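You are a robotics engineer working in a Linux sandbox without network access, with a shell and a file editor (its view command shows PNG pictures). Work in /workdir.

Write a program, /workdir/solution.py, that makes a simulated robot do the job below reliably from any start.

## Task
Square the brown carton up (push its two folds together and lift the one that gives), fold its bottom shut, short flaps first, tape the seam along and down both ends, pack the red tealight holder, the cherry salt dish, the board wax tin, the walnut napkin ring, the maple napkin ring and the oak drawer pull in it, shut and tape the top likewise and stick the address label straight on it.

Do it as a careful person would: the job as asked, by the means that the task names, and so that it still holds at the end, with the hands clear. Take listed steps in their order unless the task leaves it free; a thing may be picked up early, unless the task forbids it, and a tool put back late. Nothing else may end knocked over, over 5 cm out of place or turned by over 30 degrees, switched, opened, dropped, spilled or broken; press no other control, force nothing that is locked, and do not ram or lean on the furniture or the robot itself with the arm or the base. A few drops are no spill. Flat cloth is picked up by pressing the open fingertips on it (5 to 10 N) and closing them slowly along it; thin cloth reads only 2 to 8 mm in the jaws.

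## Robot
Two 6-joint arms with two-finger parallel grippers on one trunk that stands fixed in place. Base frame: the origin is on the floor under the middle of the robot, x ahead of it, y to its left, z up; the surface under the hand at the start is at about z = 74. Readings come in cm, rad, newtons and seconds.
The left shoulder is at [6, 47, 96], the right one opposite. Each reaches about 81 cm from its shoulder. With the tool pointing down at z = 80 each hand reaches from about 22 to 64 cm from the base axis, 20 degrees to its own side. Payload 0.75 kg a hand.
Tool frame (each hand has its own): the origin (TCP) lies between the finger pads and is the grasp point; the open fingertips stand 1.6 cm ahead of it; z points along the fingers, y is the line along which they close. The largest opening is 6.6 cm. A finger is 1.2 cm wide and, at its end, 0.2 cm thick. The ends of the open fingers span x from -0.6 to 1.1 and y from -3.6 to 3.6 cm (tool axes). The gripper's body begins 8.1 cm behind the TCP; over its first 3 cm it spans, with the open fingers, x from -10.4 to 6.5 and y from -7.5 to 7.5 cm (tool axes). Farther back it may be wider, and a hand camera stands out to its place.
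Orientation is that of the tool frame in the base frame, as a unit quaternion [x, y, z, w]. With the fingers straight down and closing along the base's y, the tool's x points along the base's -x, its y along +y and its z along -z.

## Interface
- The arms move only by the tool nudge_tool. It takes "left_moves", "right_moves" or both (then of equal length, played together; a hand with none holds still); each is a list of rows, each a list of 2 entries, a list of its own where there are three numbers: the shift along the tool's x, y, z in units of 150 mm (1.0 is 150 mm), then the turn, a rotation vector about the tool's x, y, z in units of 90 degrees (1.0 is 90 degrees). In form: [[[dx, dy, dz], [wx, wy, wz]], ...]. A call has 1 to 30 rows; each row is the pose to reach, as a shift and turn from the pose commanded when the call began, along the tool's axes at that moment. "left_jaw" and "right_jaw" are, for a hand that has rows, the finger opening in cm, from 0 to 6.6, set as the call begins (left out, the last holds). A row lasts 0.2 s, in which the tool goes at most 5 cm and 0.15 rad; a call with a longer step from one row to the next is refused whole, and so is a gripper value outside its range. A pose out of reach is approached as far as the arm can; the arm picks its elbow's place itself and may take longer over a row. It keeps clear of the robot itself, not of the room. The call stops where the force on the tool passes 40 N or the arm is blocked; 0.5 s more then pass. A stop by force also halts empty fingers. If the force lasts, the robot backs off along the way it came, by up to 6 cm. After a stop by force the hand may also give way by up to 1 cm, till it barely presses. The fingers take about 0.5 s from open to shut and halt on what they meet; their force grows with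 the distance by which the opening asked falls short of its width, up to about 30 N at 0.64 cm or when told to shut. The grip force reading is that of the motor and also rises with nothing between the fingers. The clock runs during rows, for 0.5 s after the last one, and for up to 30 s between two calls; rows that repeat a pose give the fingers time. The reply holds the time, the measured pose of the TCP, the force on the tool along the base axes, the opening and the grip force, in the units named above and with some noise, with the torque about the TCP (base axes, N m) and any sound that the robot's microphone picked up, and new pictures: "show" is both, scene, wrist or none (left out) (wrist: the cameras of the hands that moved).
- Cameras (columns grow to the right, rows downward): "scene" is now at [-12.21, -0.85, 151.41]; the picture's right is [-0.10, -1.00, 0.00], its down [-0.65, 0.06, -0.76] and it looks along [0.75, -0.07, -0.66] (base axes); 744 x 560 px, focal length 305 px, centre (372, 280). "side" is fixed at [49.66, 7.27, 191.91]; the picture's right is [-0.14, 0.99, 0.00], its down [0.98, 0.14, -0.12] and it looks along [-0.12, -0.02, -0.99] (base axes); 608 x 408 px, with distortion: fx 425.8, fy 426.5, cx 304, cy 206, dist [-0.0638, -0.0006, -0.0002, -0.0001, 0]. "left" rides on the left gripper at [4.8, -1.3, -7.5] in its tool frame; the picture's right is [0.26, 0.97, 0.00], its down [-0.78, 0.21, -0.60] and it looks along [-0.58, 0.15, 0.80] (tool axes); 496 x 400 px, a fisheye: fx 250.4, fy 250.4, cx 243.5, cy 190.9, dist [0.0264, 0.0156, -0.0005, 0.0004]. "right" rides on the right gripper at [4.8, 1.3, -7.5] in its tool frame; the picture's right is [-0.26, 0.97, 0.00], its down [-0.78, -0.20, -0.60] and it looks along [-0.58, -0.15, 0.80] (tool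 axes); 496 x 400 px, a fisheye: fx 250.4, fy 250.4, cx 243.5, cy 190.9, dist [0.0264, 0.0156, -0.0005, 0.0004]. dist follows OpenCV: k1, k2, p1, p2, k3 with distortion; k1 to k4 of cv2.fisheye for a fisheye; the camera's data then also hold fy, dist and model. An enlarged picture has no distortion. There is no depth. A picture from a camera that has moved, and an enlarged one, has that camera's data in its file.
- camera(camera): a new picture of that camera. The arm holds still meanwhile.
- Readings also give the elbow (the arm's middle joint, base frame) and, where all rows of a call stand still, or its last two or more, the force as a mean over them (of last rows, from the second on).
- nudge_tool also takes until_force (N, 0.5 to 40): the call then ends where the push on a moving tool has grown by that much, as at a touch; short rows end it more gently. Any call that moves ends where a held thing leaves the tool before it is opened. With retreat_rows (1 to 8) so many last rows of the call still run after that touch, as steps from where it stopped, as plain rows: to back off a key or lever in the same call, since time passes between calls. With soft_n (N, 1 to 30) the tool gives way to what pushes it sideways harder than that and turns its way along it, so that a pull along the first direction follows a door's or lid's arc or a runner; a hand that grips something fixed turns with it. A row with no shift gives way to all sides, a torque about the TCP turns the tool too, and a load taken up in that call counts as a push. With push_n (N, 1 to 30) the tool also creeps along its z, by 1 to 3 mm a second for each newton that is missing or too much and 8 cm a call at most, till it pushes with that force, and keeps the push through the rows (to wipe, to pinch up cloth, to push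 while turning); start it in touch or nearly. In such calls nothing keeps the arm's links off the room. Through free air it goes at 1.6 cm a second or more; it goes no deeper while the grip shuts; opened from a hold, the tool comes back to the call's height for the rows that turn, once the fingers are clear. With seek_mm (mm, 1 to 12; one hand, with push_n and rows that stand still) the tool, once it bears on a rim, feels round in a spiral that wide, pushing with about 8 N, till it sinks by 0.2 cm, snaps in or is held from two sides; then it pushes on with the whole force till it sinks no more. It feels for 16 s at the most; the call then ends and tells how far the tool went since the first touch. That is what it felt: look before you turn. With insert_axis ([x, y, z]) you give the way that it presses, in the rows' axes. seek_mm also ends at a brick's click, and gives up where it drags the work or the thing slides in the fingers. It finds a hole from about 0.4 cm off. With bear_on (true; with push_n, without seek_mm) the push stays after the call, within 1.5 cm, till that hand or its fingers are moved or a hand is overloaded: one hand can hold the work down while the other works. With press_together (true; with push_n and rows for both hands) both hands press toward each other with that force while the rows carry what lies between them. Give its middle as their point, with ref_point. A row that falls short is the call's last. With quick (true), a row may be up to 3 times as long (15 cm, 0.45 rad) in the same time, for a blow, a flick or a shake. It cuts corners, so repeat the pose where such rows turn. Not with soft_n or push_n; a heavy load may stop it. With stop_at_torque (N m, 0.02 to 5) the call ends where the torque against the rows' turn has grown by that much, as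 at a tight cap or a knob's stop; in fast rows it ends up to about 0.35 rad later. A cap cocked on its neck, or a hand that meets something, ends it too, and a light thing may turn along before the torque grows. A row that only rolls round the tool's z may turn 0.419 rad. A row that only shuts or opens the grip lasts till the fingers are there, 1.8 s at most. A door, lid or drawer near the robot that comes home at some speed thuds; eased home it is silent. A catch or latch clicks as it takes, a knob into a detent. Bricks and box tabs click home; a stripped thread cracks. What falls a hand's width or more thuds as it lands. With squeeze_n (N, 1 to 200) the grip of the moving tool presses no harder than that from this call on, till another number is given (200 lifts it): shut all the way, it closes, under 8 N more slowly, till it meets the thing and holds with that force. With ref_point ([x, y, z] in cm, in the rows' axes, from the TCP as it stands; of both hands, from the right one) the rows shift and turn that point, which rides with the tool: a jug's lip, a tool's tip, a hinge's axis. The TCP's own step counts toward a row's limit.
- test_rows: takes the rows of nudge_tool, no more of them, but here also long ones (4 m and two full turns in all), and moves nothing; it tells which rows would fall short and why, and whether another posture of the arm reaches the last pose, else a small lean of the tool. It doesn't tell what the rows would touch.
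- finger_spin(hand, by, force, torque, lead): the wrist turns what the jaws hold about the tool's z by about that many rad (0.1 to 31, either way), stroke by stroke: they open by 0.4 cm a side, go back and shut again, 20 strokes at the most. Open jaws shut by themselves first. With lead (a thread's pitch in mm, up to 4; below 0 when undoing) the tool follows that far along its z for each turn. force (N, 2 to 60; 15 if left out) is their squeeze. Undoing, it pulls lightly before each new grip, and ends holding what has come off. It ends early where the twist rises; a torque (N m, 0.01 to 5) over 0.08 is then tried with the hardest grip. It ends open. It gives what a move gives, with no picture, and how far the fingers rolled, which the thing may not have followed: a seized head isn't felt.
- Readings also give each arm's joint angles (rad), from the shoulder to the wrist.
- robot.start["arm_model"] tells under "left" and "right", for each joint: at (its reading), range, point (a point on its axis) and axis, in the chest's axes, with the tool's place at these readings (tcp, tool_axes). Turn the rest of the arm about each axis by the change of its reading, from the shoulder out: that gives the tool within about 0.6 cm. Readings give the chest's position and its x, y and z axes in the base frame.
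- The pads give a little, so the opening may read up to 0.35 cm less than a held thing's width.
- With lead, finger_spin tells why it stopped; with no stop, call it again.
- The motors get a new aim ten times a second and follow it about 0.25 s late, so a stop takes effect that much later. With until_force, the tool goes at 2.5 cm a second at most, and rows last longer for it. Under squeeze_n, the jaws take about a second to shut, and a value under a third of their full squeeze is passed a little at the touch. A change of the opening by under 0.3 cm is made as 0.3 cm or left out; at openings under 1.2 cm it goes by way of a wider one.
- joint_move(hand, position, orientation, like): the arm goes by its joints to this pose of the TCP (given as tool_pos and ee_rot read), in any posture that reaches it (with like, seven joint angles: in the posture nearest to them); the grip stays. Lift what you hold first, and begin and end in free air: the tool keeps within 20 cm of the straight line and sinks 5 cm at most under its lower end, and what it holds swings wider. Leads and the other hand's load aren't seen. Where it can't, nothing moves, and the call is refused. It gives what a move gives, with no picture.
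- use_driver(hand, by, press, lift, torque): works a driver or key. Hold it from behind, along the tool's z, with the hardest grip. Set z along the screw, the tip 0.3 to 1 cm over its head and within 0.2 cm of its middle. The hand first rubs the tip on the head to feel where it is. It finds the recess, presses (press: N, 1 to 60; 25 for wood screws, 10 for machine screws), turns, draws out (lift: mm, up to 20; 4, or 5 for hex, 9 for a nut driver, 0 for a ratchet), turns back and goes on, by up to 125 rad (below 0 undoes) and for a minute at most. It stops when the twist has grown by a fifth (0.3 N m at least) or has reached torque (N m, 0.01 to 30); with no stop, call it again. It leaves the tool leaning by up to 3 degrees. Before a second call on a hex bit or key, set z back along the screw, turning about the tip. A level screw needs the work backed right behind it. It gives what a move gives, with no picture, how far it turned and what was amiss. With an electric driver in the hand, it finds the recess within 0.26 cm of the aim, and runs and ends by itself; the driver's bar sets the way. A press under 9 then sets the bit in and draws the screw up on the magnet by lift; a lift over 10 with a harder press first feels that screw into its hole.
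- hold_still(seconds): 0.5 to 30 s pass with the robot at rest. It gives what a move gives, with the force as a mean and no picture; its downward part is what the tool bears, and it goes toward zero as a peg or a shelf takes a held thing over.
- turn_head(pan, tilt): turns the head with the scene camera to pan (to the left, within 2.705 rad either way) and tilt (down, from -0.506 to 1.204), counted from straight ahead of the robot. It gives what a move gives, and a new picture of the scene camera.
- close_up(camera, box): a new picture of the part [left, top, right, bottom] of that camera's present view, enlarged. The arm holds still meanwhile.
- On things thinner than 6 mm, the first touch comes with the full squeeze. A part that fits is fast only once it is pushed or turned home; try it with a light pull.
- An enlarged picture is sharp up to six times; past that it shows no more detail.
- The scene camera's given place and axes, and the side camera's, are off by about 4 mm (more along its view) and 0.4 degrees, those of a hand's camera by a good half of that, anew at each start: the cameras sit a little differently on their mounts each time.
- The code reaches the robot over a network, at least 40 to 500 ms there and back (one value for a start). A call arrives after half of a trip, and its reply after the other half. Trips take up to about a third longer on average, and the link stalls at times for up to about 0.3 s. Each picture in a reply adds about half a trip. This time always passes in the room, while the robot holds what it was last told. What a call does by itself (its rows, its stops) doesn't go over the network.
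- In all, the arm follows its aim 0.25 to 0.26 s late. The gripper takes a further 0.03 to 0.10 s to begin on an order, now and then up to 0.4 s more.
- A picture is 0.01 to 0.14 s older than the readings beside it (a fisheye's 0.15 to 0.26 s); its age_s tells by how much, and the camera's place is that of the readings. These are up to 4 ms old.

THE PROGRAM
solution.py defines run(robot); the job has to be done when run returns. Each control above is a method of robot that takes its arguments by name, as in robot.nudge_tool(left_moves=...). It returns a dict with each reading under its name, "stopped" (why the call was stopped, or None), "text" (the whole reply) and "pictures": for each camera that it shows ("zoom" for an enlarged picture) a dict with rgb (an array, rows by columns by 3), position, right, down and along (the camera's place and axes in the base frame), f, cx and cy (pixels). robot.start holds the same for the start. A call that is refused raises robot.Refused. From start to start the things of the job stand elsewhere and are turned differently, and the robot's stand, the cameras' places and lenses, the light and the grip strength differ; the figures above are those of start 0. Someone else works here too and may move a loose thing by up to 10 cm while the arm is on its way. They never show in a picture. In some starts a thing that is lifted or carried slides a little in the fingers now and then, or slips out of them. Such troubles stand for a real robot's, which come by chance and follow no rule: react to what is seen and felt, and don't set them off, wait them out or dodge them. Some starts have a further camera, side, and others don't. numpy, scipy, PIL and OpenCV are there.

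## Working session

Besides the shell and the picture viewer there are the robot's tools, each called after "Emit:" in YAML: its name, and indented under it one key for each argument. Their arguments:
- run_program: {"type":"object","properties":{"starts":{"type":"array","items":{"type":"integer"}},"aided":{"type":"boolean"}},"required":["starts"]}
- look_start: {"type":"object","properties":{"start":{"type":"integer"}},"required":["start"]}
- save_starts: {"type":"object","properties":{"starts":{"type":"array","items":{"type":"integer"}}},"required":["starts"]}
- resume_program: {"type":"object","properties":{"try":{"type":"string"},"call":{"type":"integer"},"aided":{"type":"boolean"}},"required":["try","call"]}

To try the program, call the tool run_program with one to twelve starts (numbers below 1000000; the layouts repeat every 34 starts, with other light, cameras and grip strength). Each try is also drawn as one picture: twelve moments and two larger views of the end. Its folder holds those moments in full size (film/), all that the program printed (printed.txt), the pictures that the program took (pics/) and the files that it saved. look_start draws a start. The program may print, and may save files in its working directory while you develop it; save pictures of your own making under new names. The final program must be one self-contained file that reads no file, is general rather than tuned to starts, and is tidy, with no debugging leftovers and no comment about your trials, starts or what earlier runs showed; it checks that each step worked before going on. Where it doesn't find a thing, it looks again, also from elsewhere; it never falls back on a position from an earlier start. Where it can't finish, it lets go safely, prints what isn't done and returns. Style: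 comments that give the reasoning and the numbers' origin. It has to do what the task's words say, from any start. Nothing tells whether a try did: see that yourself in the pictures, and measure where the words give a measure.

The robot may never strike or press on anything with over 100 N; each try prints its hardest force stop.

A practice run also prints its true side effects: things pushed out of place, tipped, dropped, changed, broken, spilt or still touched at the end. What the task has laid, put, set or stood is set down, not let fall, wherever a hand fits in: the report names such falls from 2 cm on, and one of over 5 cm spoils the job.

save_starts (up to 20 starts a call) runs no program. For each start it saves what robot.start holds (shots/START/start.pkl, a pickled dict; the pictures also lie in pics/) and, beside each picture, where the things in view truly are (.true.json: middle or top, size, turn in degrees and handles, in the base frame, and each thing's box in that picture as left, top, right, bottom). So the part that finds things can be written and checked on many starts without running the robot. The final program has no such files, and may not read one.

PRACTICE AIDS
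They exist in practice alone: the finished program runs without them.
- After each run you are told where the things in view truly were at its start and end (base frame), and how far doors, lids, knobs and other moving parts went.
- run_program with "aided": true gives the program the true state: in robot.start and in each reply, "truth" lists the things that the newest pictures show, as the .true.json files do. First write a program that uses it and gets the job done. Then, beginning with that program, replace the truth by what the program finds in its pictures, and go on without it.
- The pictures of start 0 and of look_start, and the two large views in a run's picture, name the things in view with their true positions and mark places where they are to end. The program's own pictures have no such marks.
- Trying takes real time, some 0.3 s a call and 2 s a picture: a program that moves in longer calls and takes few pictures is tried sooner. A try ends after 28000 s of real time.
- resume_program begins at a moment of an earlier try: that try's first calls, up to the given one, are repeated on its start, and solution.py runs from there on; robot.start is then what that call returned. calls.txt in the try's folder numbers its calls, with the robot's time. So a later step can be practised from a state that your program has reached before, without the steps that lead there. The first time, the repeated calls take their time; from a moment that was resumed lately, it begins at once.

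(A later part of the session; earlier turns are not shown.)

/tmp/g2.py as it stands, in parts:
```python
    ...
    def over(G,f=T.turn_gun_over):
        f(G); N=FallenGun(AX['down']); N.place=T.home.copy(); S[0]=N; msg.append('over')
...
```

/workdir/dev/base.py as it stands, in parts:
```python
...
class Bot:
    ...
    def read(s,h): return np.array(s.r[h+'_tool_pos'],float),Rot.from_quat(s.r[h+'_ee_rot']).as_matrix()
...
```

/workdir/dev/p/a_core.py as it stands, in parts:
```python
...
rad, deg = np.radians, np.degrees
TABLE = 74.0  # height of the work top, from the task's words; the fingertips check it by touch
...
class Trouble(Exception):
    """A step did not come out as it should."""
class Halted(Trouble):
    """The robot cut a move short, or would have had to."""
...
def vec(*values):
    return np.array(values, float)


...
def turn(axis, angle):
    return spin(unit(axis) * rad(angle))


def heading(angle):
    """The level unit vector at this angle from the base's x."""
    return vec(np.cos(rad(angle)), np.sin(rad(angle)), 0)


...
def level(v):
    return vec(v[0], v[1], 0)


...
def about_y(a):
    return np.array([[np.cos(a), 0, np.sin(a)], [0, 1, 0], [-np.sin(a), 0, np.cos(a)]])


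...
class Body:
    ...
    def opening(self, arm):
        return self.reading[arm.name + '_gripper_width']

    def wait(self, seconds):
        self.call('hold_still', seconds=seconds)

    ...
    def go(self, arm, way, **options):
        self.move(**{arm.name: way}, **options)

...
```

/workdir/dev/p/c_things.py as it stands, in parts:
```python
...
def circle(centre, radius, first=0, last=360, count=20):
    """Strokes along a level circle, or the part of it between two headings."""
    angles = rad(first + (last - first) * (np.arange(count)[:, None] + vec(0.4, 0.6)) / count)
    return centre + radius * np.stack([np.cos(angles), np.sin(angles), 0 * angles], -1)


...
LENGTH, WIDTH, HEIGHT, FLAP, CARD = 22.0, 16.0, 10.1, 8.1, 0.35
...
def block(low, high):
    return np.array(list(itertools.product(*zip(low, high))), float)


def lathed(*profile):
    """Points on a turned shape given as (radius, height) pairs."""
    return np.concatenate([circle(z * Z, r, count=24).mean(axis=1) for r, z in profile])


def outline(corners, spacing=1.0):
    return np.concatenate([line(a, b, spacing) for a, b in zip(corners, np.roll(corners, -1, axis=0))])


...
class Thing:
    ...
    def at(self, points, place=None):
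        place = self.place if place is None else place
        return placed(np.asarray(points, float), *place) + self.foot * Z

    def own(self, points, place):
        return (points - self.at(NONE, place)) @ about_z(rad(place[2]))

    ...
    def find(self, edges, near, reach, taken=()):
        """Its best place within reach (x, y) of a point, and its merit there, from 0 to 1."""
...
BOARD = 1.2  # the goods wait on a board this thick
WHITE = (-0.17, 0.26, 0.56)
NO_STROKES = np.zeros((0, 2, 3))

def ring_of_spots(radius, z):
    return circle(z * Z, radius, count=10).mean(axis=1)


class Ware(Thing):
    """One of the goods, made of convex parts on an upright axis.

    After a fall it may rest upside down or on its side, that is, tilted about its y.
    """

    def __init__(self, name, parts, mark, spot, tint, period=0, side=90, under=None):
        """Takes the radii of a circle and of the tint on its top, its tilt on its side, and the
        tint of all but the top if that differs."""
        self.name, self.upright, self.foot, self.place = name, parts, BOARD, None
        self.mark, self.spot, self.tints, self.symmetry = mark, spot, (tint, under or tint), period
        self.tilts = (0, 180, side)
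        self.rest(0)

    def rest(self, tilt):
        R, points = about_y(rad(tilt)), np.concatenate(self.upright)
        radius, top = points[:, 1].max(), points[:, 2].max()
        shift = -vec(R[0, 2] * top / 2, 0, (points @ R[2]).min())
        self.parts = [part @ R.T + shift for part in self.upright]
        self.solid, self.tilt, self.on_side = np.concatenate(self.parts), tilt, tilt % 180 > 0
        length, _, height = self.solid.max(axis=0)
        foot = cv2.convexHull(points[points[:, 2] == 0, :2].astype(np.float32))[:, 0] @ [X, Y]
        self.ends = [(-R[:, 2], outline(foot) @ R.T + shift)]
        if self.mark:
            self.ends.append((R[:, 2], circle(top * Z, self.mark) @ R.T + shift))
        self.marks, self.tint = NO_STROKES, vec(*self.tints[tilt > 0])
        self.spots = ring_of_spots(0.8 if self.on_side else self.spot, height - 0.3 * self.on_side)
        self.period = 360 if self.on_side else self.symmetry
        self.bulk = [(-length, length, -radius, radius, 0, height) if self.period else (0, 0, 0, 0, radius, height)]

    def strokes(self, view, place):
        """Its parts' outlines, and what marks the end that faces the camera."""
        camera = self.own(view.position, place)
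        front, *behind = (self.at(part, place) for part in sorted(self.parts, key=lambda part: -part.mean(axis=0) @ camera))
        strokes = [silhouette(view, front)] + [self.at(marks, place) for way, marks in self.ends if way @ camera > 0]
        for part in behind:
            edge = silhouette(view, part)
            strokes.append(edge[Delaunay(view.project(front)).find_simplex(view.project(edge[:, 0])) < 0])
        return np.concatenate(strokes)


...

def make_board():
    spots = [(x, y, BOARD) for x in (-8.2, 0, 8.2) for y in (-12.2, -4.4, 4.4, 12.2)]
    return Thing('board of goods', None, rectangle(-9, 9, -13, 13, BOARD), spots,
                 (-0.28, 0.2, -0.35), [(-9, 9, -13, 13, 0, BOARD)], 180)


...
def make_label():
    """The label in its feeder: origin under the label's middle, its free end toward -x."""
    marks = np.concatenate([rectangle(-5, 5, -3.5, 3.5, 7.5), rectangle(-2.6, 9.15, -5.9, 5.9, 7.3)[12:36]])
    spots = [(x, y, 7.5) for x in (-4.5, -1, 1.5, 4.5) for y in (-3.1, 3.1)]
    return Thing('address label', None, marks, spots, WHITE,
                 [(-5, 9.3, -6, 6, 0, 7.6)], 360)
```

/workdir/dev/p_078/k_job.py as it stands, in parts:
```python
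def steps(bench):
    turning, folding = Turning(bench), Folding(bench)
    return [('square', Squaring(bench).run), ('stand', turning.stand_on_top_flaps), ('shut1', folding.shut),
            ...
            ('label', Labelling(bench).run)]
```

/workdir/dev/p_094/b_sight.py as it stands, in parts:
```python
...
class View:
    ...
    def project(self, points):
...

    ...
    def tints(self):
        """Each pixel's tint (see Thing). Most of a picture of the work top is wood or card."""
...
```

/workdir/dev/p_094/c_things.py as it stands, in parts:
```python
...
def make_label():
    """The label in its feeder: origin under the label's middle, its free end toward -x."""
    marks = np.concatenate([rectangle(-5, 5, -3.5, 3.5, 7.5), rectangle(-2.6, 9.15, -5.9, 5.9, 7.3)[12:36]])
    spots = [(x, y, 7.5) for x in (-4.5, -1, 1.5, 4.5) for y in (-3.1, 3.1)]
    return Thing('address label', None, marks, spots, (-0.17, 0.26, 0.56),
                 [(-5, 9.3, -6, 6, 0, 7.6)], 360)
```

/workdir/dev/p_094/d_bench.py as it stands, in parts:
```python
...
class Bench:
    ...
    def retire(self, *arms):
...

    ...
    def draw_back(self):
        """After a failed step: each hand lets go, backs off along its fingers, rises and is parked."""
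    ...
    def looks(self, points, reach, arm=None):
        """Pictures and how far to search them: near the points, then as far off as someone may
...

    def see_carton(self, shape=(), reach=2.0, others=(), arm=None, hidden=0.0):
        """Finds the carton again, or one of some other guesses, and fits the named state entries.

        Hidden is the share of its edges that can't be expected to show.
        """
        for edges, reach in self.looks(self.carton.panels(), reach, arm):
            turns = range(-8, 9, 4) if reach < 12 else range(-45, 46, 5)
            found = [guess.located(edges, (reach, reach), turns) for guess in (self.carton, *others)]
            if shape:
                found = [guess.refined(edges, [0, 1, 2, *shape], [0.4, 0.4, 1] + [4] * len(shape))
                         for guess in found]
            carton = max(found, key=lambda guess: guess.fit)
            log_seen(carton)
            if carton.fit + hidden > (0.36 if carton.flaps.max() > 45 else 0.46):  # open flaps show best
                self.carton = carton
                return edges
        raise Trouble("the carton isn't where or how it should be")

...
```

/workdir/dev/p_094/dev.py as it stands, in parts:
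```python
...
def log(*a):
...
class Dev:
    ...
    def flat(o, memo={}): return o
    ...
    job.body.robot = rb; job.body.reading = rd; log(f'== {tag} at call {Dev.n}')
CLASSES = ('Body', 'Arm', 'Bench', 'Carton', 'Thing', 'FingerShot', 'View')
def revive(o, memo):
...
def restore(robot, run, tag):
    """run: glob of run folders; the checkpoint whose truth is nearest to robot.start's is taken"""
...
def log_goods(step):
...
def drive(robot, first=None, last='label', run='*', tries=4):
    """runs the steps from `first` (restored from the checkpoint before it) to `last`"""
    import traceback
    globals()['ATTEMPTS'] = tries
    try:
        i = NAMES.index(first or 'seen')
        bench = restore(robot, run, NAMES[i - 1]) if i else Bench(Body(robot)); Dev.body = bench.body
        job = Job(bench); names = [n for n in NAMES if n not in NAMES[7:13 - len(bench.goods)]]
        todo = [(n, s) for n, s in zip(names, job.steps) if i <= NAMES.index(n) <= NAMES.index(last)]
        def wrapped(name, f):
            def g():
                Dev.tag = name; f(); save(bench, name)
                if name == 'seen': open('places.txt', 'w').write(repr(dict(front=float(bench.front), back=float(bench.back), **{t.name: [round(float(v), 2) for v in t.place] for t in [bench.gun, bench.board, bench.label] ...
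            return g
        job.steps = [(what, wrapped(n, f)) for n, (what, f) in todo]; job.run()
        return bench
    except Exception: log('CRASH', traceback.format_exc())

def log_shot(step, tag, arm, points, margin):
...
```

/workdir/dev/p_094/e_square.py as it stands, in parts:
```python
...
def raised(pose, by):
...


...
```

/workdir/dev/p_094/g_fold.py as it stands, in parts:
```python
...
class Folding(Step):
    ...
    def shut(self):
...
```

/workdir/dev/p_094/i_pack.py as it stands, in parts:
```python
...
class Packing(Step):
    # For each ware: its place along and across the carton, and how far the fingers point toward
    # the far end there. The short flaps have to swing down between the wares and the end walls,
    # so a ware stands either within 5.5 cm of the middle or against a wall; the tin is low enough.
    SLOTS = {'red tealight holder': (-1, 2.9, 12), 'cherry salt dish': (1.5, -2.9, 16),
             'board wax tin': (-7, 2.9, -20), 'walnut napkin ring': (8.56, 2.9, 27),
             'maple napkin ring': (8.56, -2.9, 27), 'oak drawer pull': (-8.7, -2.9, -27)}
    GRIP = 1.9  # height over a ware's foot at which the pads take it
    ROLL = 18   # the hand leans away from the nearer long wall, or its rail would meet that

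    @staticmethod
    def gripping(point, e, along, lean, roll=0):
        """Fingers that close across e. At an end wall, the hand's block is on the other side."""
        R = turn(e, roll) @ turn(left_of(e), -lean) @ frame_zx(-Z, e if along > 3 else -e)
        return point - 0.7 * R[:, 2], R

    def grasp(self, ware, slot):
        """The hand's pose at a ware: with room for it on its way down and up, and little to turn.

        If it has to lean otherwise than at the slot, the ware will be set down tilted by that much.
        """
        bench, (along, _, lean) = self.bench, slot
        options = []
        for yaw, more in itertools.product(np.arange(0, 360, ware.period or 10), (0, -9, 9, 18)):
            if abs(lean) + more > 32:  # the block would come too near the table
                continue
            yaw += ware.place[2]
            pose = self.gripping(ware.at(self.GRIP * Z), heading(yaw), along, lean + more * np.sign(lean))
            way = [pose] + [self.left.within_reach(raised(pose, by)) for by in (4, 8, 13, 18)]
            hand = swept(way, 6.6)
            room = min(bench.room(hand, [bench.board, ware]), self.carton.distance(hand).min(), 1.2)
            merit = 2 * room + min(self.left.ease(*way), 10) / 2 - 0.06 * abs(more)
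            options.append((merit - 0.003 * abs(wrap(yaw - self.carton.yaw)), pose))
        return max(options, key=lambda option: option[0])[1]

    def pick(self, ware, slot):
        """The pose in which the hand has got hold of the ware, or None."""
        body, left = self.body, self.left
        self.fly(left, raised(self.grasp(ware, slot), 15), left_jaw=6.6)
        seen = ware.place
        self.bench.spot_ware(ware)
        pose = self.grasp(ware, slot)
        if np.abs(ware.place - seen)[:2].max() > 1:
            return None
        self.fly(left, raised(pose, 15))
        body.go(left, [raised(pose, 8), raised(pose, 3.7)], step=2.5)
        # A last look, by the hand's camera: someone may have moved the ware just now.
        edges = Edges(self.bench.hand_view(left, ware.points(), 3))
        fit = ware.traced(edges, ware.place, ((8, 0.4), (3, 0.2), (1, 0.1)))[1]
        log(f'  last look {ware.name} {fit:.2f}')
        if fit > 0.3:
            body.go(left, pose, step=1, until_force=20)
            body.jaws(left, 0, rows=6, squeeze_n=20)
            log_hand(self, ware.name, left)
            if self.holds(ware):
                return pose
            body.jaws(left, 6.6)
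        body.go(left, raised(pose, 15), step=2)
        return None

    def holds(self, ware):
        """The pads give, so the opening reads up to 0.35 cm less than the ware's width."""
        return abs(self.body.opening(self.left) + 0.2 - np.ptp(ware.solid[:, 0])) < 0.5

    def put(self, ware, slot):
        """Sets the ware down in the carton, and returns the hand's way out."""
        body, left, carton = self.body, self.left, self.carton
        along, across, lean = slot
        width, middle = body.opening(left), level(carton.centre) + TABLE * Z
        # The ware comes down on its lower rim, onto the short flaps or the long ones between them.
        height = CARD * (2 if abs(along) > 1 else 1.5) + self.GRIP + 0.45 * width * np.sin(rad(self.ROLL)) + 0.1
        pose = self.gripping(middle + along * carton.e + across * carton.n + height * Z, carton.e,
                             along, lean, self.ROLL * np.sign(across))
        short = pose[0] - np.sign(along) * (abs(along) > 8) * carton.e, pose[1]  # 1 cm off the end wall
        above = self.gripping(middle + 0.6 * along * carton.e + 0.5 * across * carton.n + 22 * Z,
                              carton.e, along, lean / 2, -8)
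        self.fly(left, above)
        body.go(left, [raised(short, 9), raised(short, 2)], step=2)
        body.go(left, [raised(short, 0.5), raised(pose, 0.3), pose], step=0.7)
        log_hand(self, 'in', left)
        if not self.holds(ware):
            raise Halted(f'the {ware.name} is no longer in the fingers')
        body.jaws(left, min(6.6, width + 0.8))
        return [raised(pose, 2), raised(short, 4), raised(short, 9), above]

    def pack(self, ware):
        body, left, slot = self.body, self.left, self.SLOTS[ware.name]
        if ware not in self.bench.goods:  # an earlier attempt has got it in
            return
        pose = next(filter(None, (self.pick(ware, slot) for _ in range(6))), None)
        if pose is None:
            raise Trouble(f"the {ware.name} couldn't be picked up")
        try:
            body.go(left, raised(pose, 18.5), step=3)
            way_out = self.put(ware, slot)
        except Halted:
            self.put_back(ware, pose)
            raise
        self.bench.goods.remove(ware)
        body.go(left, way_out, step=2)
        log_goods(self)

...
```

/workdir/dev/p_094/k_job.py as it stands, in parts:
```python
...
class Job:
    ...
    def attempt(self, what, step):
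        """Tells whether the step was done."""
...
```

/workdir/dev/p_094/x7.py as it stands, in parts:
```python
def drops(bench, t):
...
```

View /tmp/t.png

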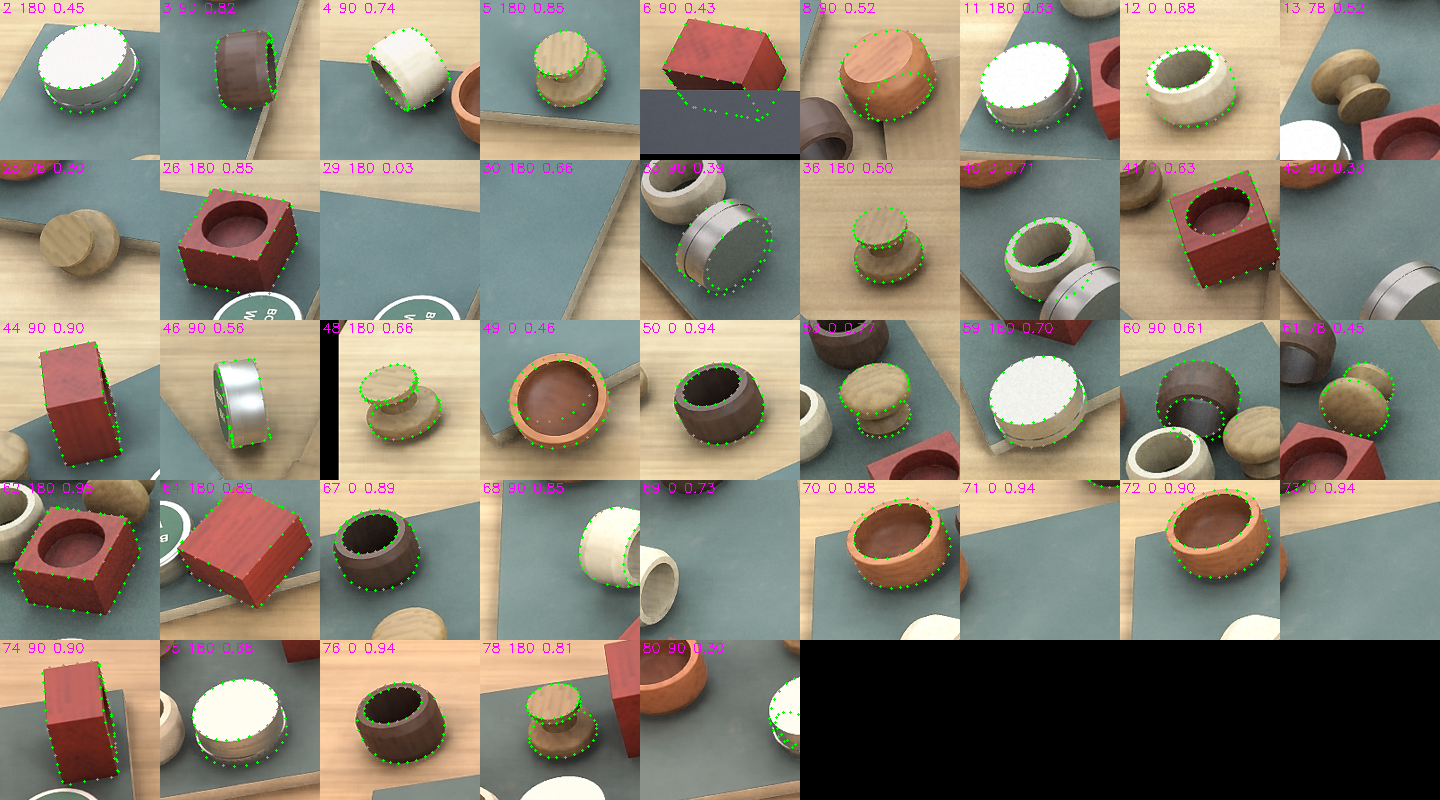

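```bash
cd /workdir/dev; grep -h "last look" ../runs/09[123]_*/log.txt | awk '{print $3, $NF}' | sort | awk '{a[$1]=a[$1]" "$2} END{for(k in a) print k, a[k]}'; grep -h "  spot" ../runs/093_*/log.txt | awk '{print $2,$3, $NF}' | sort | awk '{a[$1$2]=a[$1$2]" "$3} END{for(k in a) print k, a[k]}'; grep -n "spot_ware\|\.spot(" p/[a-k]_*.py; grep -n "goods\|ware\|Pack" mock4.py
```

```text
walnut  0.04 0.63 0.69 0.70 0.70 0.74 0.74 0.77 0.77 0.78 0.78 0.79 0.80 0.82 0.83 0.83 0.86 0.86 0.87 0.88 0.89 0.90 0.90 0.90 0.90 0.90 0.91 0.91 0.92 0.92 0.92 0.92 0.92 0.92 0.92 0.93
board  0.51 0.52 0.54 0.56 0.58 0.62 0.67 0.81 0.84 0.88 0.90 0.90 0.91 0.91 0.91 0.93 0.93 0.94 0.94 0.95 0.95 0.95 0.95 0.96 0.96 0.96 0.96 0.96 0.96 0.96 0.97 0.97 0.97 0.97 0.97 0.97
red  0.35 0.51 0.57 0.65 0.70 0.74 0.76 0.76 0.77 0.77 0.78 0.79 0.80 0.82 0.83 0.87 0.88 0.88 0.89 0.89 0.90 0.91 0.91 0.91 0.92 0.92 0.92 0.92 0.93 0.93 0.93 0.94 0.94 0.94 0.94 0.94 0.94 0.94
oak  0.11 0.53 0.59 0.62 0.63 0.64 0.65 0.66 0.67 0.68 0.69 0.70 0.76 0.78 0.79 0.79 0.80 0.82 0.83 0.85 0.86 0.87 0.87 0.88 0.88 0.88 0.88 0.88 0.88 0.88 0.89 0.89 0.89 0.90 0.90
maple  0.05 0.10 0.71 0.72 0.73 0.76 0.77 0.79 0.79 0.80 0.82 0.82 0.82 0.84 0.87 0.87 0.90 0.91 0.93 0.93 0.93 0.94 0.94 0.94 0.94 0.94 0.94 0.95 0.95 0.95 0.95 0.95 0.96 0.96 0.96 0.96 0.96
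cherry  0.14 0.49 0.53 0.55 0.58 0.59 0.61 0.62 0.70 0.75 0.75 0.81 0.81 0.83 0.88 0.88 0.88 0.88 0.88 0.88 0.89 0.91 0.91 0.91 0.91 0.91 0.91 0.91 0.91 0.92 0.92 0.93 0.93 0.94 0.94 0.94 0.94
walnutnapkin  0.82 0.83 0.83 0.84 0.88 0.89 0.89 0.90 0.90 0.90 0.91
maplenapkin  0.10 0.84 0.86 0.88 0.89 0.90 0.90 0.91 0.91 0.91 0.91 0.91 0.91 0.92
oakdrawer  0.59 0.60 0.64 0.69 0.70 0.74 0.75 0.76 0.77 0.79 0.80
boardof  0.58 0.61 0.63 0.66 0.70 0.71 0.72 0.72 0.74 0.74 0.77 0.78
addresslabel  0.75 0.78 0.82 0.87 0.88 0.88 0.88 0.88 0.88 0.88 0.89 0.89 0.89 0.89 0.89 0.90 0.90 0.90 0.91 0.91 0.91 0.93 0.94
redtealight  0.82 0.83 0.84 0.86 0.87 0.89 0.91 0.91 0.92 0.92 0.93 0.94 0.94 0.95
boardwax  0.07 0.07 0.07 0.08 0.08 0.08 0.09 0.10 0.11 0.11 0.12 0.13 0.73 0.77 0.77 0.77 0.77 0.77 0.79 0.79 0.81 0.81 0.82 0.86
tapegun  0.61 0.62 0.64 0.64 0.64 0.64 0.65 0.65 0.65 0.66 0.66 0.68 0.68 0.69 0.69 0.69 0.69 0.70 0.70 0.71 0.71 0.71 0.73 0.73 0.74 0.74 0.74 0.75 0.77 0.77 0.77 0.77 0.78 0.78 0.78 0.78 0.80 0.81 0.81 0.82 0.82 0.83 0.84 0.84 0.85 0.85 0.85 0.85 0.85 0.85 0.85 0.85 0.86 0.86 0.86 0.86 0.86 0.86 0.86 0.86 0.87 0.87 0.87 0.87 0.87 0.87 0.87 0.87 0.87 0.87 0.87 0.87 0.87 0.87 0.87 0.87 0.88 0.88 0.88 0.88 0.88 0.88 0.88 0.88 0.88 0.88 0.88 0.88 0.88 0.89 0.89 0.89 0.89 0.89 0.89 0.89
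cherrysalt  0.71 0.88 0.89 0.89 0.92 0.92 0.93 0.93 0.93 0.93 0.94 0.94
p/d_bench.py:161:    def spot_ware(self, ware):
p/d_bench.py:166:        self.spot(ware)
p/d_bench.py:168:            self.spot(self.board)
p/d_bench.py:170:            self.spot(ware)
p/d_bench.py:197:            self.spot(thing)
p/d_bench.py:202:                self.spot_ware(ware)
p/h_gun.py:74:            self.bench.spot(self.gun)
p/h_gun.py:130:            self.bench.spot(self.gun)
p/h_tape.py:257:        self.bench.spot(self.gun)
p/i_pack.py:47:        self.bench.spot_ware(ware)
p/j_label.py:31:        self.bench.spot(label)
29:    for w in B.goods: w.place=pl(w.name) if w.name in T else vec(99,99,0)
30:    B.board.place=pl('order board') if 'order board' in T else np.r_[np.mean([w.place[:2] for w in B.goods if w.place[0]<99],axis=0),T['red tealight holder']['yaw']+90]
34:        for t in [B.gun,B.board,B.label]+B.goods: t.place=vec(*d[t.name])
35:    B.carton=Carton(list(pl('brown carton',8*X))+FLAT); B.spot=B.spot_ware=B.hand_view=lambda *a,**k:None; B.see_carton=lambda *a,**k:Edges(None)
36:    B.all=B.goods[:]; return B
39:_pick=Packing.pick
40:def pick(s,ware,*a): s.body.held=np.ptp(ware.solid[:,0]); s.body.gone.append(ware); return _pick(s,ware,*a)
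41:Packing.pick=pick
```

```bash
cd /workdir/dev; python3 - <<'E'
s=open('p/c_things.py').read()
a=s.index("class Ware(Thing):"); b=s.index("def make_board():")
new='''class Ware(Thing):
    """One of the goods, made of convex parts on an upright axis.

    After a fall it may rest upside down or on its side, that is, tilted about its y.
    """

    def __init__(self, name, parts, radii, tint, period=0, side=90, under=None):
        """Takes the radii of a circle and of the tint on its top, its tilt on its side, and the
        tint of the rest of it if that differs.
        """
        super().__init__(name, None, NO_STROKES, [], tint, [], period, BOARD)
        self.make = parts, radii, (tint, under or tint), period
        self.tilts = (0, 180, side)
        self.resting(0)

    def resting(self, tilt):
        parts, (mark, spot), tints, period = self.make
        R, points = about_y(rad(tilt)), np.concatenate(parts)
        _, radius, top = points.max(axis=0)
        shift = -vec(R[0, 2] * top / 2, 0, (points @ R[2]).min())
        self.parts = [part @ R.T + shift for part in parts]
        self.solid, self.on_side = np.concatenate(self.parts), tilt % 180 > 0
        sole = cv2.convexHull(points[points[:, 2] == 0, :2].astype(np.float32))[:, 0] @ [X, Y]
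        self.ends = [(-R[:, 2], outline(sole) @ R.T + shift),
                     (R[:, 2], circle(top * Z, mark) @ R.T + shift if mark else NO_STROKES)]
        length, _, height = self.solid.max(axis=0)
        self.spots = ring_of_spots(0.8, height - 0.3) if self.on_side else ring_of_spots(spot, height)
        self.tint, self.period = vec(*tints[tilt > 0]), 360 if self.on_side else period
        self.bulk = [(-length, length, -radius, radius, 0, height) if self.period
                     else (0, 0, 0, 0, radius, height)]
        return self

    def upper_part(self):
        return max(self.parts, key=lambda part: part[:, 2].max())

    def strokes(self, view, place):
        """What shows of its parts' outlines, and the marks on the end that faces the camera."""
        camera = self.own(view.position, place)
        parts = sorted(self.parts, key=lambda part: -part.mean(axis=0) @ camera)
        front, *behind = (self.at(part, place) for part in parts)
        strokes = [self.at(marks, place) for way, marks in self.ends if way @ camera > 0]
        for edge in (silhouette(view, part) for part in behind):
            hidden = Delaunay(view.project(front)).find_simplex(view.project(edge[:, 0])) >= 0
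            strokes.append(edge[~hidden])
        return np.concatenate(strokes + [silhouette(view, front)])


# Sizes and tints are those of the wares, the gun and the label as the scene camera shows them.
def make_goods():
    """In the task's order."""
    cube = [block((-2.6, -2.6, 0), (2.6, 2.6, 3.4))]
    bowl = [lathed((2.1, 0), (2.77, 0.75), (2.77, 3))]
    tin = [lathed((2.6, 0), (2.7, 2.3))]
    barrel = [lathed((2.1, 0), (2.44, 1), (2.44, 2), (2.1, 3))]
    knob = [lathed((1.5, 2.2), (2.08, 2.7), (2.08, 2.9), (1.3, 3.5)), lathed((1.6, 0), (1.6, 0.4))]
    return [Ware('red tealight holder', cube, (2, 2.3), (0.4, 0.19, -0.58), period=90),
            Ware('cherry salt dish', bowl, (2.33, 2.55), (0.19, -0.02, -0.16)),
            Ware('board wax tin', tin, (2.3, 1.8), (-0.4, 0.1, -0.3), under=(-0.13, 0.21, 0.2)),
            Ware('walnut napkin ring', barrel, (1.68, 1.85), (-0.01, 0.17, -0.48)),
            Ware('maple napkin ring', barrel, (1.68, 1.85), (-0.11, 0.15, 0.24)),
            Ware('oak drawer pull', knob, (None, 1.0), (0, 0, -0.09), side=78)]


'''
s=s[:a]+new+s[b:]
s=s.replace("WHITE = (-0.17, 0.26, 0.56)\n","").replace("spots, WHITE,","spots, (-0.17, 0.26, 0.56),")
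open('p/c_things.py','w').write(s)

s=open('p/d_bench.py').read()
s=s.replace('''    def see_carton(self, shape''','''    def spot_fallen(self, ware):
        """A ware that has slipped out may have bounced a good way, and may have turned over."""
        taken = [other.place for other in self.goods if other is not ware]
        for edges, reach in self.looks(ware.points(), 18.0, self.body.left):
            found = [(*ware.resting(tilt).find(edges, ware.place, (reach, reach), taken), tilt)
                     for tilt in ware.tilts]
            place, merit, tilt = max(found, key=lambda lead: lead[1])
            log('  fallen', ware.name, reach, place.round(1), tilt, [round(f[1], 2) for f in found], Dev.seen.get(ware.name))
            ware.resting(tilt)
            if merit > 0.4:
                ware.place = place
                return
        raise Trouble(f"the {ware.name} can't be found again")

    def see_carton(self, shape''')
open('p/d_bench.py','w').write(s)

s=open('p/i_pack.py').read()
s=s.replace('''    GRIP = 1.9  # height over a ware's foot at which the pads take it
    ROLL = 18   # the hand leans away from the nearer long wall, or its rail would meet that

''','''    GRIP = 1.9  # height over a ware's foot at which the pads take it
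    ROLL = 18   # the hand leans away from the nearer long wall, or its rail would meet that

    def __init__(self, bench):
        super().__init__(bench)
        self.tried = []

''')
a=s.index("        If it has to lean otherwise"); b=s.index("            way = [pose] + [self.left")
s=s[:a]+'''        If it has to lean otherwise than at the slot, the ware will be set down tilted by that much.
        A ware on its side is meant to be: from 45 degrees on it settles flat.
        """
        bench, (along, _, lean) = self.bench, slot
        x, _, z = ware.upper_part().mean(axis=0)
        point = ware.at((x, 0, max(self.GRIP, z - 1)))
        yaws, mores, ideal = np.arange(0, 360, ware.period or 10), (0, -9, 9, 18), 0
        if ware.on_side:
            yaws, mores, ideal = (0, 180), range(-75, -40, 10), -75
        options = []
        for yaw, more in itertools.product(yaws, mores):
            if not -48 <= abs(lean) + more <= 32:  # the camera or the block would come too near the table
                continue
            yaw += ware.place[2]
            pose = self.gripping(point, heading(yaw), along, lean + more * np.sign(lean))
'''+s[b:]
s=s.replace("- 0.06 * abs(more)","- 0.06 * abs(more - ideal)").replace("if fit > 0.3:","if fit > 0.22:")
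s=s.replace("np.ptp(ware.solid[:, 0])) < 0.5","np.ptp(ware.upper_part()[:, 1])) < 0.5")
a=s.index("    def put(self, ware, slot):"); b=s.index("        short = pose[0] - np.sign")
s=s[:a]+'''    def put(self, ware, slot, grasp):
        """Sets the ware down in the carton, and returns the hand's way out."""
        body, left, carton = self.body, self.left, self.carton
        along, across, lean = slot
        width, middle = body.opening(left), level(carton.centre) + TABLE * Z
        pose = self.gripping(middle + along * carton.e + across * carton.n, carton.e, along, lean,
                             self.ROLL * np.sign(across))
        # The ware comes down on its lower rim, onto the short flaps or the long ones between them.
        rim = pose[0][2] + np.min((ware.points() - grasp[0]) @ grasp[1] @ pose[1][2])
        pose = raised(pose, TABLE + CARD * (2 if abs(along) > 1 else 1.5) + 0.15 - rim)
'''+s[b:]
s=s.replace("way_out = self.put(ware, slot)","way_out = self.put(ware, slot, pose)")
s=s.replace('''            return
        pose = next(''','''            return
        if ware in self.tried:
            self.bench.spot_fallen(ware)
        self.tried.append(ware)
        pose = next(''')
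open('p/i_pack.py','w').write(s)
s=open('t94.py').read().replace("w.rest(","w.resting("); open('t94.py','w').write(s)
s=open('p/dev.py').read().replace("'Thing', 'FingerShot'","'Thing', 'Ware', 'FingerShot'"); open('p/dev.py','w').write(s)
E
sed -n 20,60p p/i_pack.py; OMP_NUM_THREADS=1 python3 t94.py | grep -v " t  0 " | cut -c1-150; ls *.py | tr '\n' ' '; ls ../shots | wc -l
```

```text
    @staticmethod
    def gripping(point, e, along, lean, roll=0):
        """Fingers that close across e. At an end wall, the hand's block is on the other side."""
        R = turn(e, roll) @ turn(left_of(e), -lean) @ frame_zx(-Z, e if along > 3 else -e)
        return point - 0.7 * R[:, 2], R

    def grasp(self, ware, slot):
        """The hand's pose at a ware: with room for it on its way down and up, and little to turn.

        If it has to lean otherwise than at the slot, the ware will be set down tilted by that much.
        A ware on its side is meant to be: from 45 degrees on it settles flat.
        """
        bench, (along, _, lean) = self.bench, slot
        x, _, z = ware.upper_part().mean(axis=0)
        point = ware.at((x, 0, max(self.GRIP, z - 1)))
        yaws, mores, ideal = np.arange(0, 360, ware.period or 10), (0, -9, 9, 18), 0
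        if ware.on_side:
            yaws, mores, ideal = (0, 180), range(-75, -40, 10), -75
        options = []
        for yaw, more in itertools.product(yaws, mores):
            if not -48 <= abs(lean) + more <= 32:  # the camera or the block would come too near the table
                continue
            yaw += ware.place[2]
            pose = self.gripping(point, heading(yaw), along, lean + more * np.sign(lean))
            way = [pose] + [self.left.within_reach(raised(pose, by)) for by in (4, 8, 13, 18)]
            hand = swept(way, 6.6)
            room = min(bench.room(hand, [bench.board, ware]), self.carton.distance(hand).min(), 1.2)
            merit = 2 * room + min(self.left.ease(*way), 10) / 2 - 0.06 * abs(more - ideal)
            options.append((merit - 0.003 * abs(wrap(yaw - self.carton.yaw)), pose))
        return max(options, key=lambda option: option[0])[1]

    def pick(self, ware, slot):
        """The pose in which the hand has got hold of the ware, or None."""
        body, left = self.body, self.left
        self.fly(left, raised(self.grasp(ware, slot), 15), left_jaw=6.6)
        seen = ware.place
        self.bench.spot_ware(ware)
        pose = self.grasp(ware, slot)
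        if np.abs(ware.place - seen)[:2].max() > 1:
            return None
 2 board  t180 | 0.08 d 6.8 l0.24 | 0.72 d 1.0 l0.83 [-0.07  0.18  0.12]| 0.43 d 1.4 l0.83 [-0.07  0.18  0.12]-> 180  1.5s
 3 walnut t 92 | 0.21 d 1.4 l0.50 | 0.24 d 1.3 l0.53 | 0.82 d 0.8 l0.88 -> 90  1.6s
 4 maple  t 90 | 0.22 d 1.8 l0.59 | 0.28 d 1.7 l0.63 | 0.74 d 0.9 l0.94 -> 90  1.5s
 5 oak dr t180 | 0.39 d 0.8 l0.99 | 0.85 d 0.9 l0.99 | 0.66 d 0.8 l0.99 -> 180  3.0s
 6 red te t 90 | 0.12 d 1.5 l0.28 | 0.27 d 1.1 l0.41 | 0.43 d 0.7 l0.55 -> 90  2.0s
 8 cherry t168 | 0.34 d 0.7 l0.49 | 0.24 d 1.3 l0.31 | 0.52 d 0.8 l0.98 -> 90 BAD 1.5s
11 board  t180 | 0.08 d12.1 l0.25 | 0.79 d 0.6 l0.98 [-0.12  0.23  0.19]| 0.50 d 1.9 l0.98 [-0.12  0.23  0.2 ]-> 180  1.5s
12 maple  t180 | 0.68 d 0.6 l0.96 | 0.63 d 0.6 l0.96 | 0.11 d 1.7 l0.07 -> 0  1.5s
13 oak dr t 78 | 0.36 d14.5 l0.88 | 0.26 d14.2 l0.90 | 0.52 d14.3 l0.87 -> 78 BAD 2.7s
25 oak dr t145 | 0.16 d22.1 l0.87 | 0.16 d 6.1 l0.95 | 0.30 d20.6 l0.96 -> 78 BAD 2.7s
33 board  t 84 | 0.12 d 6.0 l0.24 | 0.25 d 0.4 l0.47 [-0.13  0.18 -0.38]| 0.50 d 0.6 l0.94 [-0.12  0.24  0.15]-> 90  1.6s
36 oak dr t180 | 0.30 d 0.5 l0.99 | 0.50 d 0.7 l0.99 | 0.40 d 1.2 l0.99 -> 180  3.9s
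44 red te t 90 | 0.16 d 2.1 l0.47 | 0.34 d 2.0 l0.63 | 0.90 d 0.3 l0.92 -> 90  1.9s
46 board  t 84 | 0.13 d12.4 l0.33 | 0.19 d17.0 l0.82 [-0.09  0.18  0.01]| 0.68 d 0.3 l0.96 [-0.12  0.21  0.31]-> 90  1.3s
48 oak dr t180 | 0.26 d 1.2 l0.95 | 0.66 d 0.3 l0.98 | 0.38 d 0.9 l0.98 -> 180  4.0s
49 cherry t 28 | 0.46 d 0.4 l0.58 | 0.36 d 0.6 l0.55 | 0.30 d 0.2 l0.35 -> 0  1.5s
50 walnut t180 | 0.94 d 0.3 l0.98 | 0.92 d 0.3 l0.98 | 0.12 d 1.3 l0.03 -> 0  1.3s
59 board  t180 | 0.10 d 5.2 l0.28 | 0.90 d 0.1 l0.99 [-0.12  0.22  0.2 ]| 0.58 d 1.5 l0.98 [-0.11  0.22  0.2 ]-> 180  1.4s
60 walnut t 90 | 0.26 d 1.4 l0.47 | 0.38 d 1.1 l0.58 | 0.61 d 0.1 l0.95 -> 90  1.5s
61 oak dr t 78 | 0.19 d16.1 l0.96 | 0.14 d20.2 l0.95 | 0.45 d 1.4 l0.65 -> 78 BAD 3.2s
64 red te t180 | 0.53 d 1.1 l0.91 | 0.89 d 1.0 l0.91 | 0.44 d 1.1 l0.90 -> 180  2.0s
74 red te t 90 | 0.15 d 1.5 l0.46 | 0.35 d 2.0 l0.64 | 0.90 d 0.2 l0.92 -> 90  1.2s
75 board  t180 | 0.10 d 6.4 l0.34 | 0.69 d 0.2 l0.72 [-0.21  0.19  0.35]| 0.42 d 1.4 l0.72 [-0.21  0.19  0.35]-> 180  1.4s
76 walnut t180 | 0.94 d 0.3 l0.96 | 0.90 d 0.3 l0.96 | 0.11 d 1.5 l0.03 -> 0  0.9s
78 oak dr t180 | 0.32 d 0.6 l0.78 | 0.81 d 0.1 l0.99 | 0.48 d 0.2 l0.99 -> 180  2.3s
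base.py c1.py c2.py c3.py c4.py c5.py c6.py e1.py e10.py e11.py e12.py e13.py e14.py e15.py e16.py e17.py e18.py e19.py e2.py e20.py e21.py e22.py e23.py e24.py e25.py e26.py e27.py e3.py e4.py e5.py e6.py e7.py e8.py e9.py fit.py fitcal.py fitcal2.py fitfr.py g1.py gen.py lay2.py layouts.py ld94.py lib2.py lib3.py lib4.py lib5.py lib6.py lib7.py mock.py mock2.py mock3.py mock4.py plotlay.py t2.py t94.py u2.py util.py 34
```

```bash
cd /workdir/dev; python3 - <<'E'
s=open('p/i_pack.py').read()
a=s.index("        yaws, mores, ideal = np.arange"); b=s.index("            way = [pose] + [self.left")
s=s[:a]+'''        # Near the table the hand can lean by 32 degrees to its block and by 48 to its camera.
        if ware.on_side:
            leans = np.arange(-48, 33, 8) * (1 if along > 3 else -1)
            yaws, leans, ideal = (0, 180), leans[np.abs(leans - lean) >= 36], 90
        else:
            leans = np.sign(lean) * (abs(lean) + vec(0, -9, 9, 18))
            yaws, leans, ideal = np.arange(0, 360, ware.period or 10), leans[np.abs(leans) <= 32], 0
        options = []
        for yaw, other in itertools.product(np.add(yaws, ware.place[2]), leans):
            pose = self.gripping(point, heading(yaw), along, other)
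'''+s[b:]
s=s.replace("- 0.06 * abs(more - ideal)","- 0.06 * abs(abs(other - lean) - ideal)").replace("from 45 degrees on it settles flat.","tipped by 36 degrees or more, it settles flat.")
open('p/i_pack.py','w').write(s)
E
cat > p/x11.py <<'E'
def run(robot):
    import traceback
    try:
        bench = restore(robot, '093', 'spread'); body, left = bench.body, bench.body.left
        new = make_goods()
        for a, b in zip(new, bench.goods): a.place = b.place
        bench.goods = new; job = Job(bench); globals()['ATTEMPTS'] = 6
        rng = np.random.default_rng(int(abs(bench.gun.place[0]) * 1000) + SEED); drops = {}
        _put = Packing.put
        def put(s, ware, slot, pose):
            n = drops[ware.name] = drops.get(ware.name, 0) + 1
            if n <= 2 and len(ware.spots) and not ware.on_side and ware.ends[1][0][2] > 0:
                R = turn(heading(rng.uniform(0, 360)), rng.uniform(0, 10)) @ pose[1]; h = rng.uniform(9, 16)
                body.go(left, (pose[0] + (h - 2) * Z, R), step=3)
                with suppress(Halted): body.go(left, (pose[0] + (h + 3) * Z, R), step=2, left_jaw=6.6, hold=3)
                body.wait(1); raise Halted('TEST DROP')
            log('  PUT', ware.name, 'side' if ware.on_side else ware.ends[1][0][2].round())
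            return _put(s, ware, slot, pose)
        Packing.put = put
        for what, step in job.steps[7:13]:
            Dev.tag = what
            if not job.attempt(what, step): log('FAILED', what); bench.draw_back(); bench.goods.pop(0)
        bench.retire(); log_shot(job.folding, 'packed', None, bench.carton.top, 16); log_goods(job.folding)
        job.folding.shut(); log('SHUT')
    except Exception: log('CRASH', traceback.format_exc())
SEED = 0
E
cd p; ./mk [a-w]_*.py dev.py x11.py; cd ..; grep -H "== spread" ../runs/093_*/log.txt
```

```text
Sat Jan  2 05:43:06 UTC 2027
../runs/093_start26/log.txt:== spread at call 209
../runs/093_start30/log.txt:== spread at call 215
../runs/093_start35/log.txt:== spread at call 212
../runs/093_start36/log.txt:== spread at call 218
../runs/093_start37/log.txt:== spread at call 228
../runs/093_start38/log.txt:== spread at call 214
../runs/093_start47/log.txt:== spread at call 212
../runs/093_start53/log.txt:== spread at call 254
../runs/093_start56/log.txt:== spread at call 220
../runs/093_start60/log.txt:== spread at call 274
../runs/093_start64/log.txt:== spread at call 206
../runs/093_start66/log.txt:== spread at call 226
```

Emit:
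resume_program:
  try: "093_start35"
  call: 212
  aided: true

```text
start 35: the program ran to its end; ended at 1286 s after 449 calls; force stops 0; side effects: none; picture: runs/095_start35/film.png
truly, at the start (base frame, cm): red tealight holder middle [68.3, 32.9, 76.9], turned -138.0 degrees; brown carton inside top [42.0, 7.8, 82.3], turned -90.0 degrees; cherry salt dish middle [50.1, 39.9, 76.7], turned -138.0 degrees; board wax tin middle [61.8, 27.0, 76.3], turned -138.0 degrees; walnut napkin ring middle [56.6, 45.8, 76.7], turned -138.0 degrees; maple napkin ring middle [55.9, 33.4, 76.7], turned -138.0 degrees; oak drawer pull middle [62.5, 39.4, 76.9], turned -138.0 degrees; address label middle [51.2, -45.9, 81.5], turned -92.0 degrees; brown carton back bottom flap middle [37.4, -8.2, 75.1], turned to 0.0 degrees (shut 90.0, open 0.0); brown carton front bottom flap middle [37.3, 7.8, 74.2], turned to 0.0 degrees (shut 90.0, open 0.0); brown carton left bottom flap middle [37.7, 10.8, 74.8], turned to 0.0 degrees (shut 90.0, open 0.0); brown carton back wall middle [46.5, -8.1, 75.1], turned to 178.0 degrees (shut 90.0, open 0.0); brown carton left wall middle [46.4, 10.9, 74.8], turned to 2.0 degrees (shut 90.0, open 0.0); brown carton back top flap middle [55.6, -8.1, 75.1], turned to 0.0 degrees (shut 90.0, open 0.0); brown carton front top flap middle [55.6, 7.9, 74.2], turned to 0.0 degrees (shut 90.0, open 0.0); brown carton left top flap middle [55.2, 10.9, 74.8], turned to 0.0 degrees (shut 90.0, open 0.0)
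truly, at the end (base frame, cm): brown carton middle [38.8, 2.0, 91.3], turned 151.0 degrees; red tealight holder middle [38.9, 3.7, 77.5], turned -119.0 degrees; brown carton inside top [38.1, 0.5, 82.1], turned 151.0 degrees; cherry salt dish middle [38.7, 1.4, 82.4], turned -151.0 degrees; board wax tin middle [33.9, 5.9, 77.5], turned -110.0 degrees; walnut napkin ring middle [47.3, -0.9, 77.1], turned -159.0 degrees; maple napkin ring middle [43.2, 1.2, 78.1], turned 151.0 degrees; oak drawer pull middle [32.9, 30.9, 75.9], turned -146.0 degrees; address label middle [51.2, -45.9, 81.5], turned -92.0 degrees; brown carton right top flap middle [34.4, 16.9, 86.3], turned to 0.0 degrees (shut 90.0, open 0.0); label feeder middle [54.5, -46.0, 77.7], turned -92.0 degrees; brown carton right wall middle [30.3, 9.7, 83.5], turned to 90.0 degrees (shut 90.0, open 0.0); brown carton front top flap middle [42.0, 7.6, 96.6], turned to -47.2 degrees (shut 90.0, open 0.0); red tape gun middle [48.1, -27.8, 76.9], turned -3.0 degrees
truly, parts that move: brown carton back bottom flap turns from 90 (shut) to 0 (open) degrees: 0 at the start, -5.5 to 90.5 on the way, 90.2 at the end; brown carton front bottom flap turns from 90 (shut) to 0 (open) degrees: 0 at the start, -4.5 to 90.4 on the way, 90.1 at the end; brown carton left bottom flap turns from 90 (shut) to 0 (open) degrees: 0 at the start, 0 to 152.1 on the way, 89.9 at the end; brown carton back wall turns from 90 (shut) to 0 (open) degrees: 178 at the start, 45 to 178 on the way, 90 at the end; brown carton left wall turns from 90 (shut) to 0 (open) degrees: 2 at the start, 2 to 135 on the way, 90 at the end; brown carton back top flap turns from 90 (shut) to 0 (open) degrees: 0 at the start, -86.6 to 1.2 on the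 way, -42 at the end; brown carton front top flap turns from 90 (shut) to 0 (open) degrees: 0 at the start, -86.7 to 5.1 on the way, -47.2 at the end; brown carton left top flap turns from 90 (shut) to 0 (open) degrees: 0 at the start, -0.6 to 0.9 on the way, -0.6 at the end
Trouble with packing the red tealight holder: TEST DROP.
Trouble with packing the red tealight holder: TEST DROP.
Trouble with packing the cherry salt dish: TEST DROP.
Trouble with packing the cherry salt dish: TEST DROP.
Trouble with packing the board wax tin: TEST DROP.
Trouble with packing the walnut napkin ring: TEST DROP.
Trouble with packing the walnut napkin ring: TEST DROP.
Trouble with packing the maple napkin ring: TEST DROP.
Trouble with packing the maple napkin ring: TEST DROP.
Trouble with packing the oak drawer pull: TEST DROP.
Trouble with packing the oak drawer pull: TEST DROP.
Trouble with packing the oak drawer pull: the oak drawer pull couldn't be picked up.
Trouble with packing the oak drawer pull: the oak drawer pull couldn't be picked up.
Trouble with packing the oak drawer pull: the oak drawer pull couldn't be picked up.
Trouble with packing the oak drawer pull: the oak drawer pull couldn't be picked up.
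```

Emit:
resume_program:
  try: "093_start37"
  call: 228
  aided: true

```text
start 37: the program ran to its end; ended at 1176 s after 326 calls; force stops 0; side effects: carton back top is still touched; carton front top is still touched; picture: runs/096_start37/film.png
truly, at the start (base frame, cm): brown carton middle [33.4, 4.9, 74.2], turned -77.0 degrees; red tealight holder middle [37.6, 45.4, 76.9], turned -5.0 degrees; brown carton inside top [29.0, 3.9, 82.3], turned -77.0 degrees; cherry salt dish middle [44.7, 27.3, 76.7], turned -5.0 degrees; board wax tin middle [46.4, 44.6, 76.3], turned -5.0 degrees; walnut napkin ring middle [36.0, 28.1, 76.7], turned -5.0 degrees; maple napkin ring middle [45.5, 36.0, 76.7], turned -5.0 degrees; oak drawer pull middle [36.8, 36.8, 76.9], turned -5.0 degrees; address label middle [45.7, -47.4, 81.5], turned -115.0 degrees; order board middle [41.2, 36.4, 74.6], turned -5.0 degrees; brown carton back bottom flap middle [28.1, -12.8, 75.1], turned to 0.0 degrees (shut 90.0, open 0.0); brown carton front bottom flap middle [24.5, 2.8, 74.2], turned to 0.0 degrees (shut 90.0, open 0.0); brown carton left bottom flap middle [24.2, 5.8, 74.8], turned to 0.0 degrees (shut 90.0, open 0.0); brown carton back wall middle [37.0, -10.7, 75.1], turned to 178.0 degrees (shut 90.0, open 0.0); brown carton left wall middle [32.7, 7.8, 74.8], turned to 2.0 degrees (shut 90.0, open 0.0); brown carton back top flap middle [45.9, -8.6, 75.1], turned to 0.0 degrees (shut 90.0, open 0.0)
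truly, at the end (base frame, cm): brown carton middle [30.9, -7.5, 79.2], turned 151.0 degrees; red tealight holder middle [36.7, 4.4, 76.2], turned -23.0 degrees; brown carton inside top [34.8, -0.3, 74.8], turned 151.0 degrees; cherry salt dish middle [34.3, -4.1, 76.0], turned -12.0 degrees; board wax tin middle [31.2, 5.3, 75.9], turned 32.0 degrees; walnut napkin ring middle [43.5, -0.5, 76.2], turned -135.0 degrees; maple napkin ring middle [40.9, -7.5, 76.2], turned 17.0 degrees; oak drawer pull middle [25.3, 0.7, 76.5], turned 111.0 degrees; address label middle [45.7, -47.4, 81.5], turned -115.0 degrees; brown carton right top flap middle [28.6, 3.0, 83.9], turned to 90.0 degrees (shut 90.0, open 0.0); brown carton back top flap middle [36.9, 3.2, 84.3], turned to 90.3 degrees (shut 90.0, open 0.0); brown carton front top flap middle [32.8, -3.9, 84.3], turned to 90.2 degrees (shut 90.0, open 0.0); brown carton right wall middle [25.0, 5.0, 79.2], turned to 90.4 degrees (shut 90.0, open 0.0); brown carton back wall middle [38.8, 6.8, 79.2], turned to 89.6 degrees (shut 90.0, open 0.0); brown carton left top flap middle [41.1, -3.7, 83.9], turned to 90.0 degrees (shut 90.0, open 0.0); brown carton right bottom flap middle [28.6, 3.0, 74.5], turned to 89.8 degrees (shut 90.0, open 0.0)
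truly, parts that move: brown carton back bottom flap turns from 90 (shut) to 0 (open) degrees: 0 at the start, -6.5 to 90.5 on the way, 90.1 at the end; brown carton front bottom flap turns from 90 (shut) to 0 (open) degrees: 0 at the start, -5.7 to 90.5 on the way, 90.1 at the end; brown carton left bottom flap turns from 90 (shut) to 0 (open) degrees: 0 at the start, 0 to 150 on the way, 89.8 at the end; brown carton back wall turns from 90 (shut) to 0 (open) degrees: 178 at the start, 45 to 178 on the way, 89.6 at the end; brown carton left wall turns from 90 (shut) to 0 (open) degrees: 2 at the start, 2 to 135 on the way, 90.4 at the end; brown carton back top flap turns from 90 (shut) to 0 (open) degrees: 0 at the start, -87.1 to 90.3 on the way, 90.3 at the end; brown carton left top flap turns from 90 (shut) to 0 (open) degrees: 0 at the start, 0 to 138.8 on the way, 90 at the end; brown carton front top flap turns from 90 (shut) to 0 (open) degrees: 0 at the start, -85.4 to 90.3 on the way, 90.2 at the end
Trouble with packing the red tealight holder: TEST DROP.
Trouble with packing the red tealight holder: TEST DROP.
Trouble with packing the cherry salt dish: stopped in row 5 (left hand): the held thing left the tool; the commanded pose is now the measured one.
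Trouble with packing the cherry salt dish: TEST DROP.
Trouble with packing the cherry salt dish: TEST DROP.
Trouble with packing the board wax tin: TEST DROP.
Trouble with packing the walnut napkin ring: TEST DROP.
Trouble with packing the maple napkin ring: TEST DROP.
Trouble with packing the maple napkin ring: TEST DROP.
Trouble with packing the oak drawer pull: TEST DROP.
Trouble with packing the oak drawer pull: TEST DROP.
```

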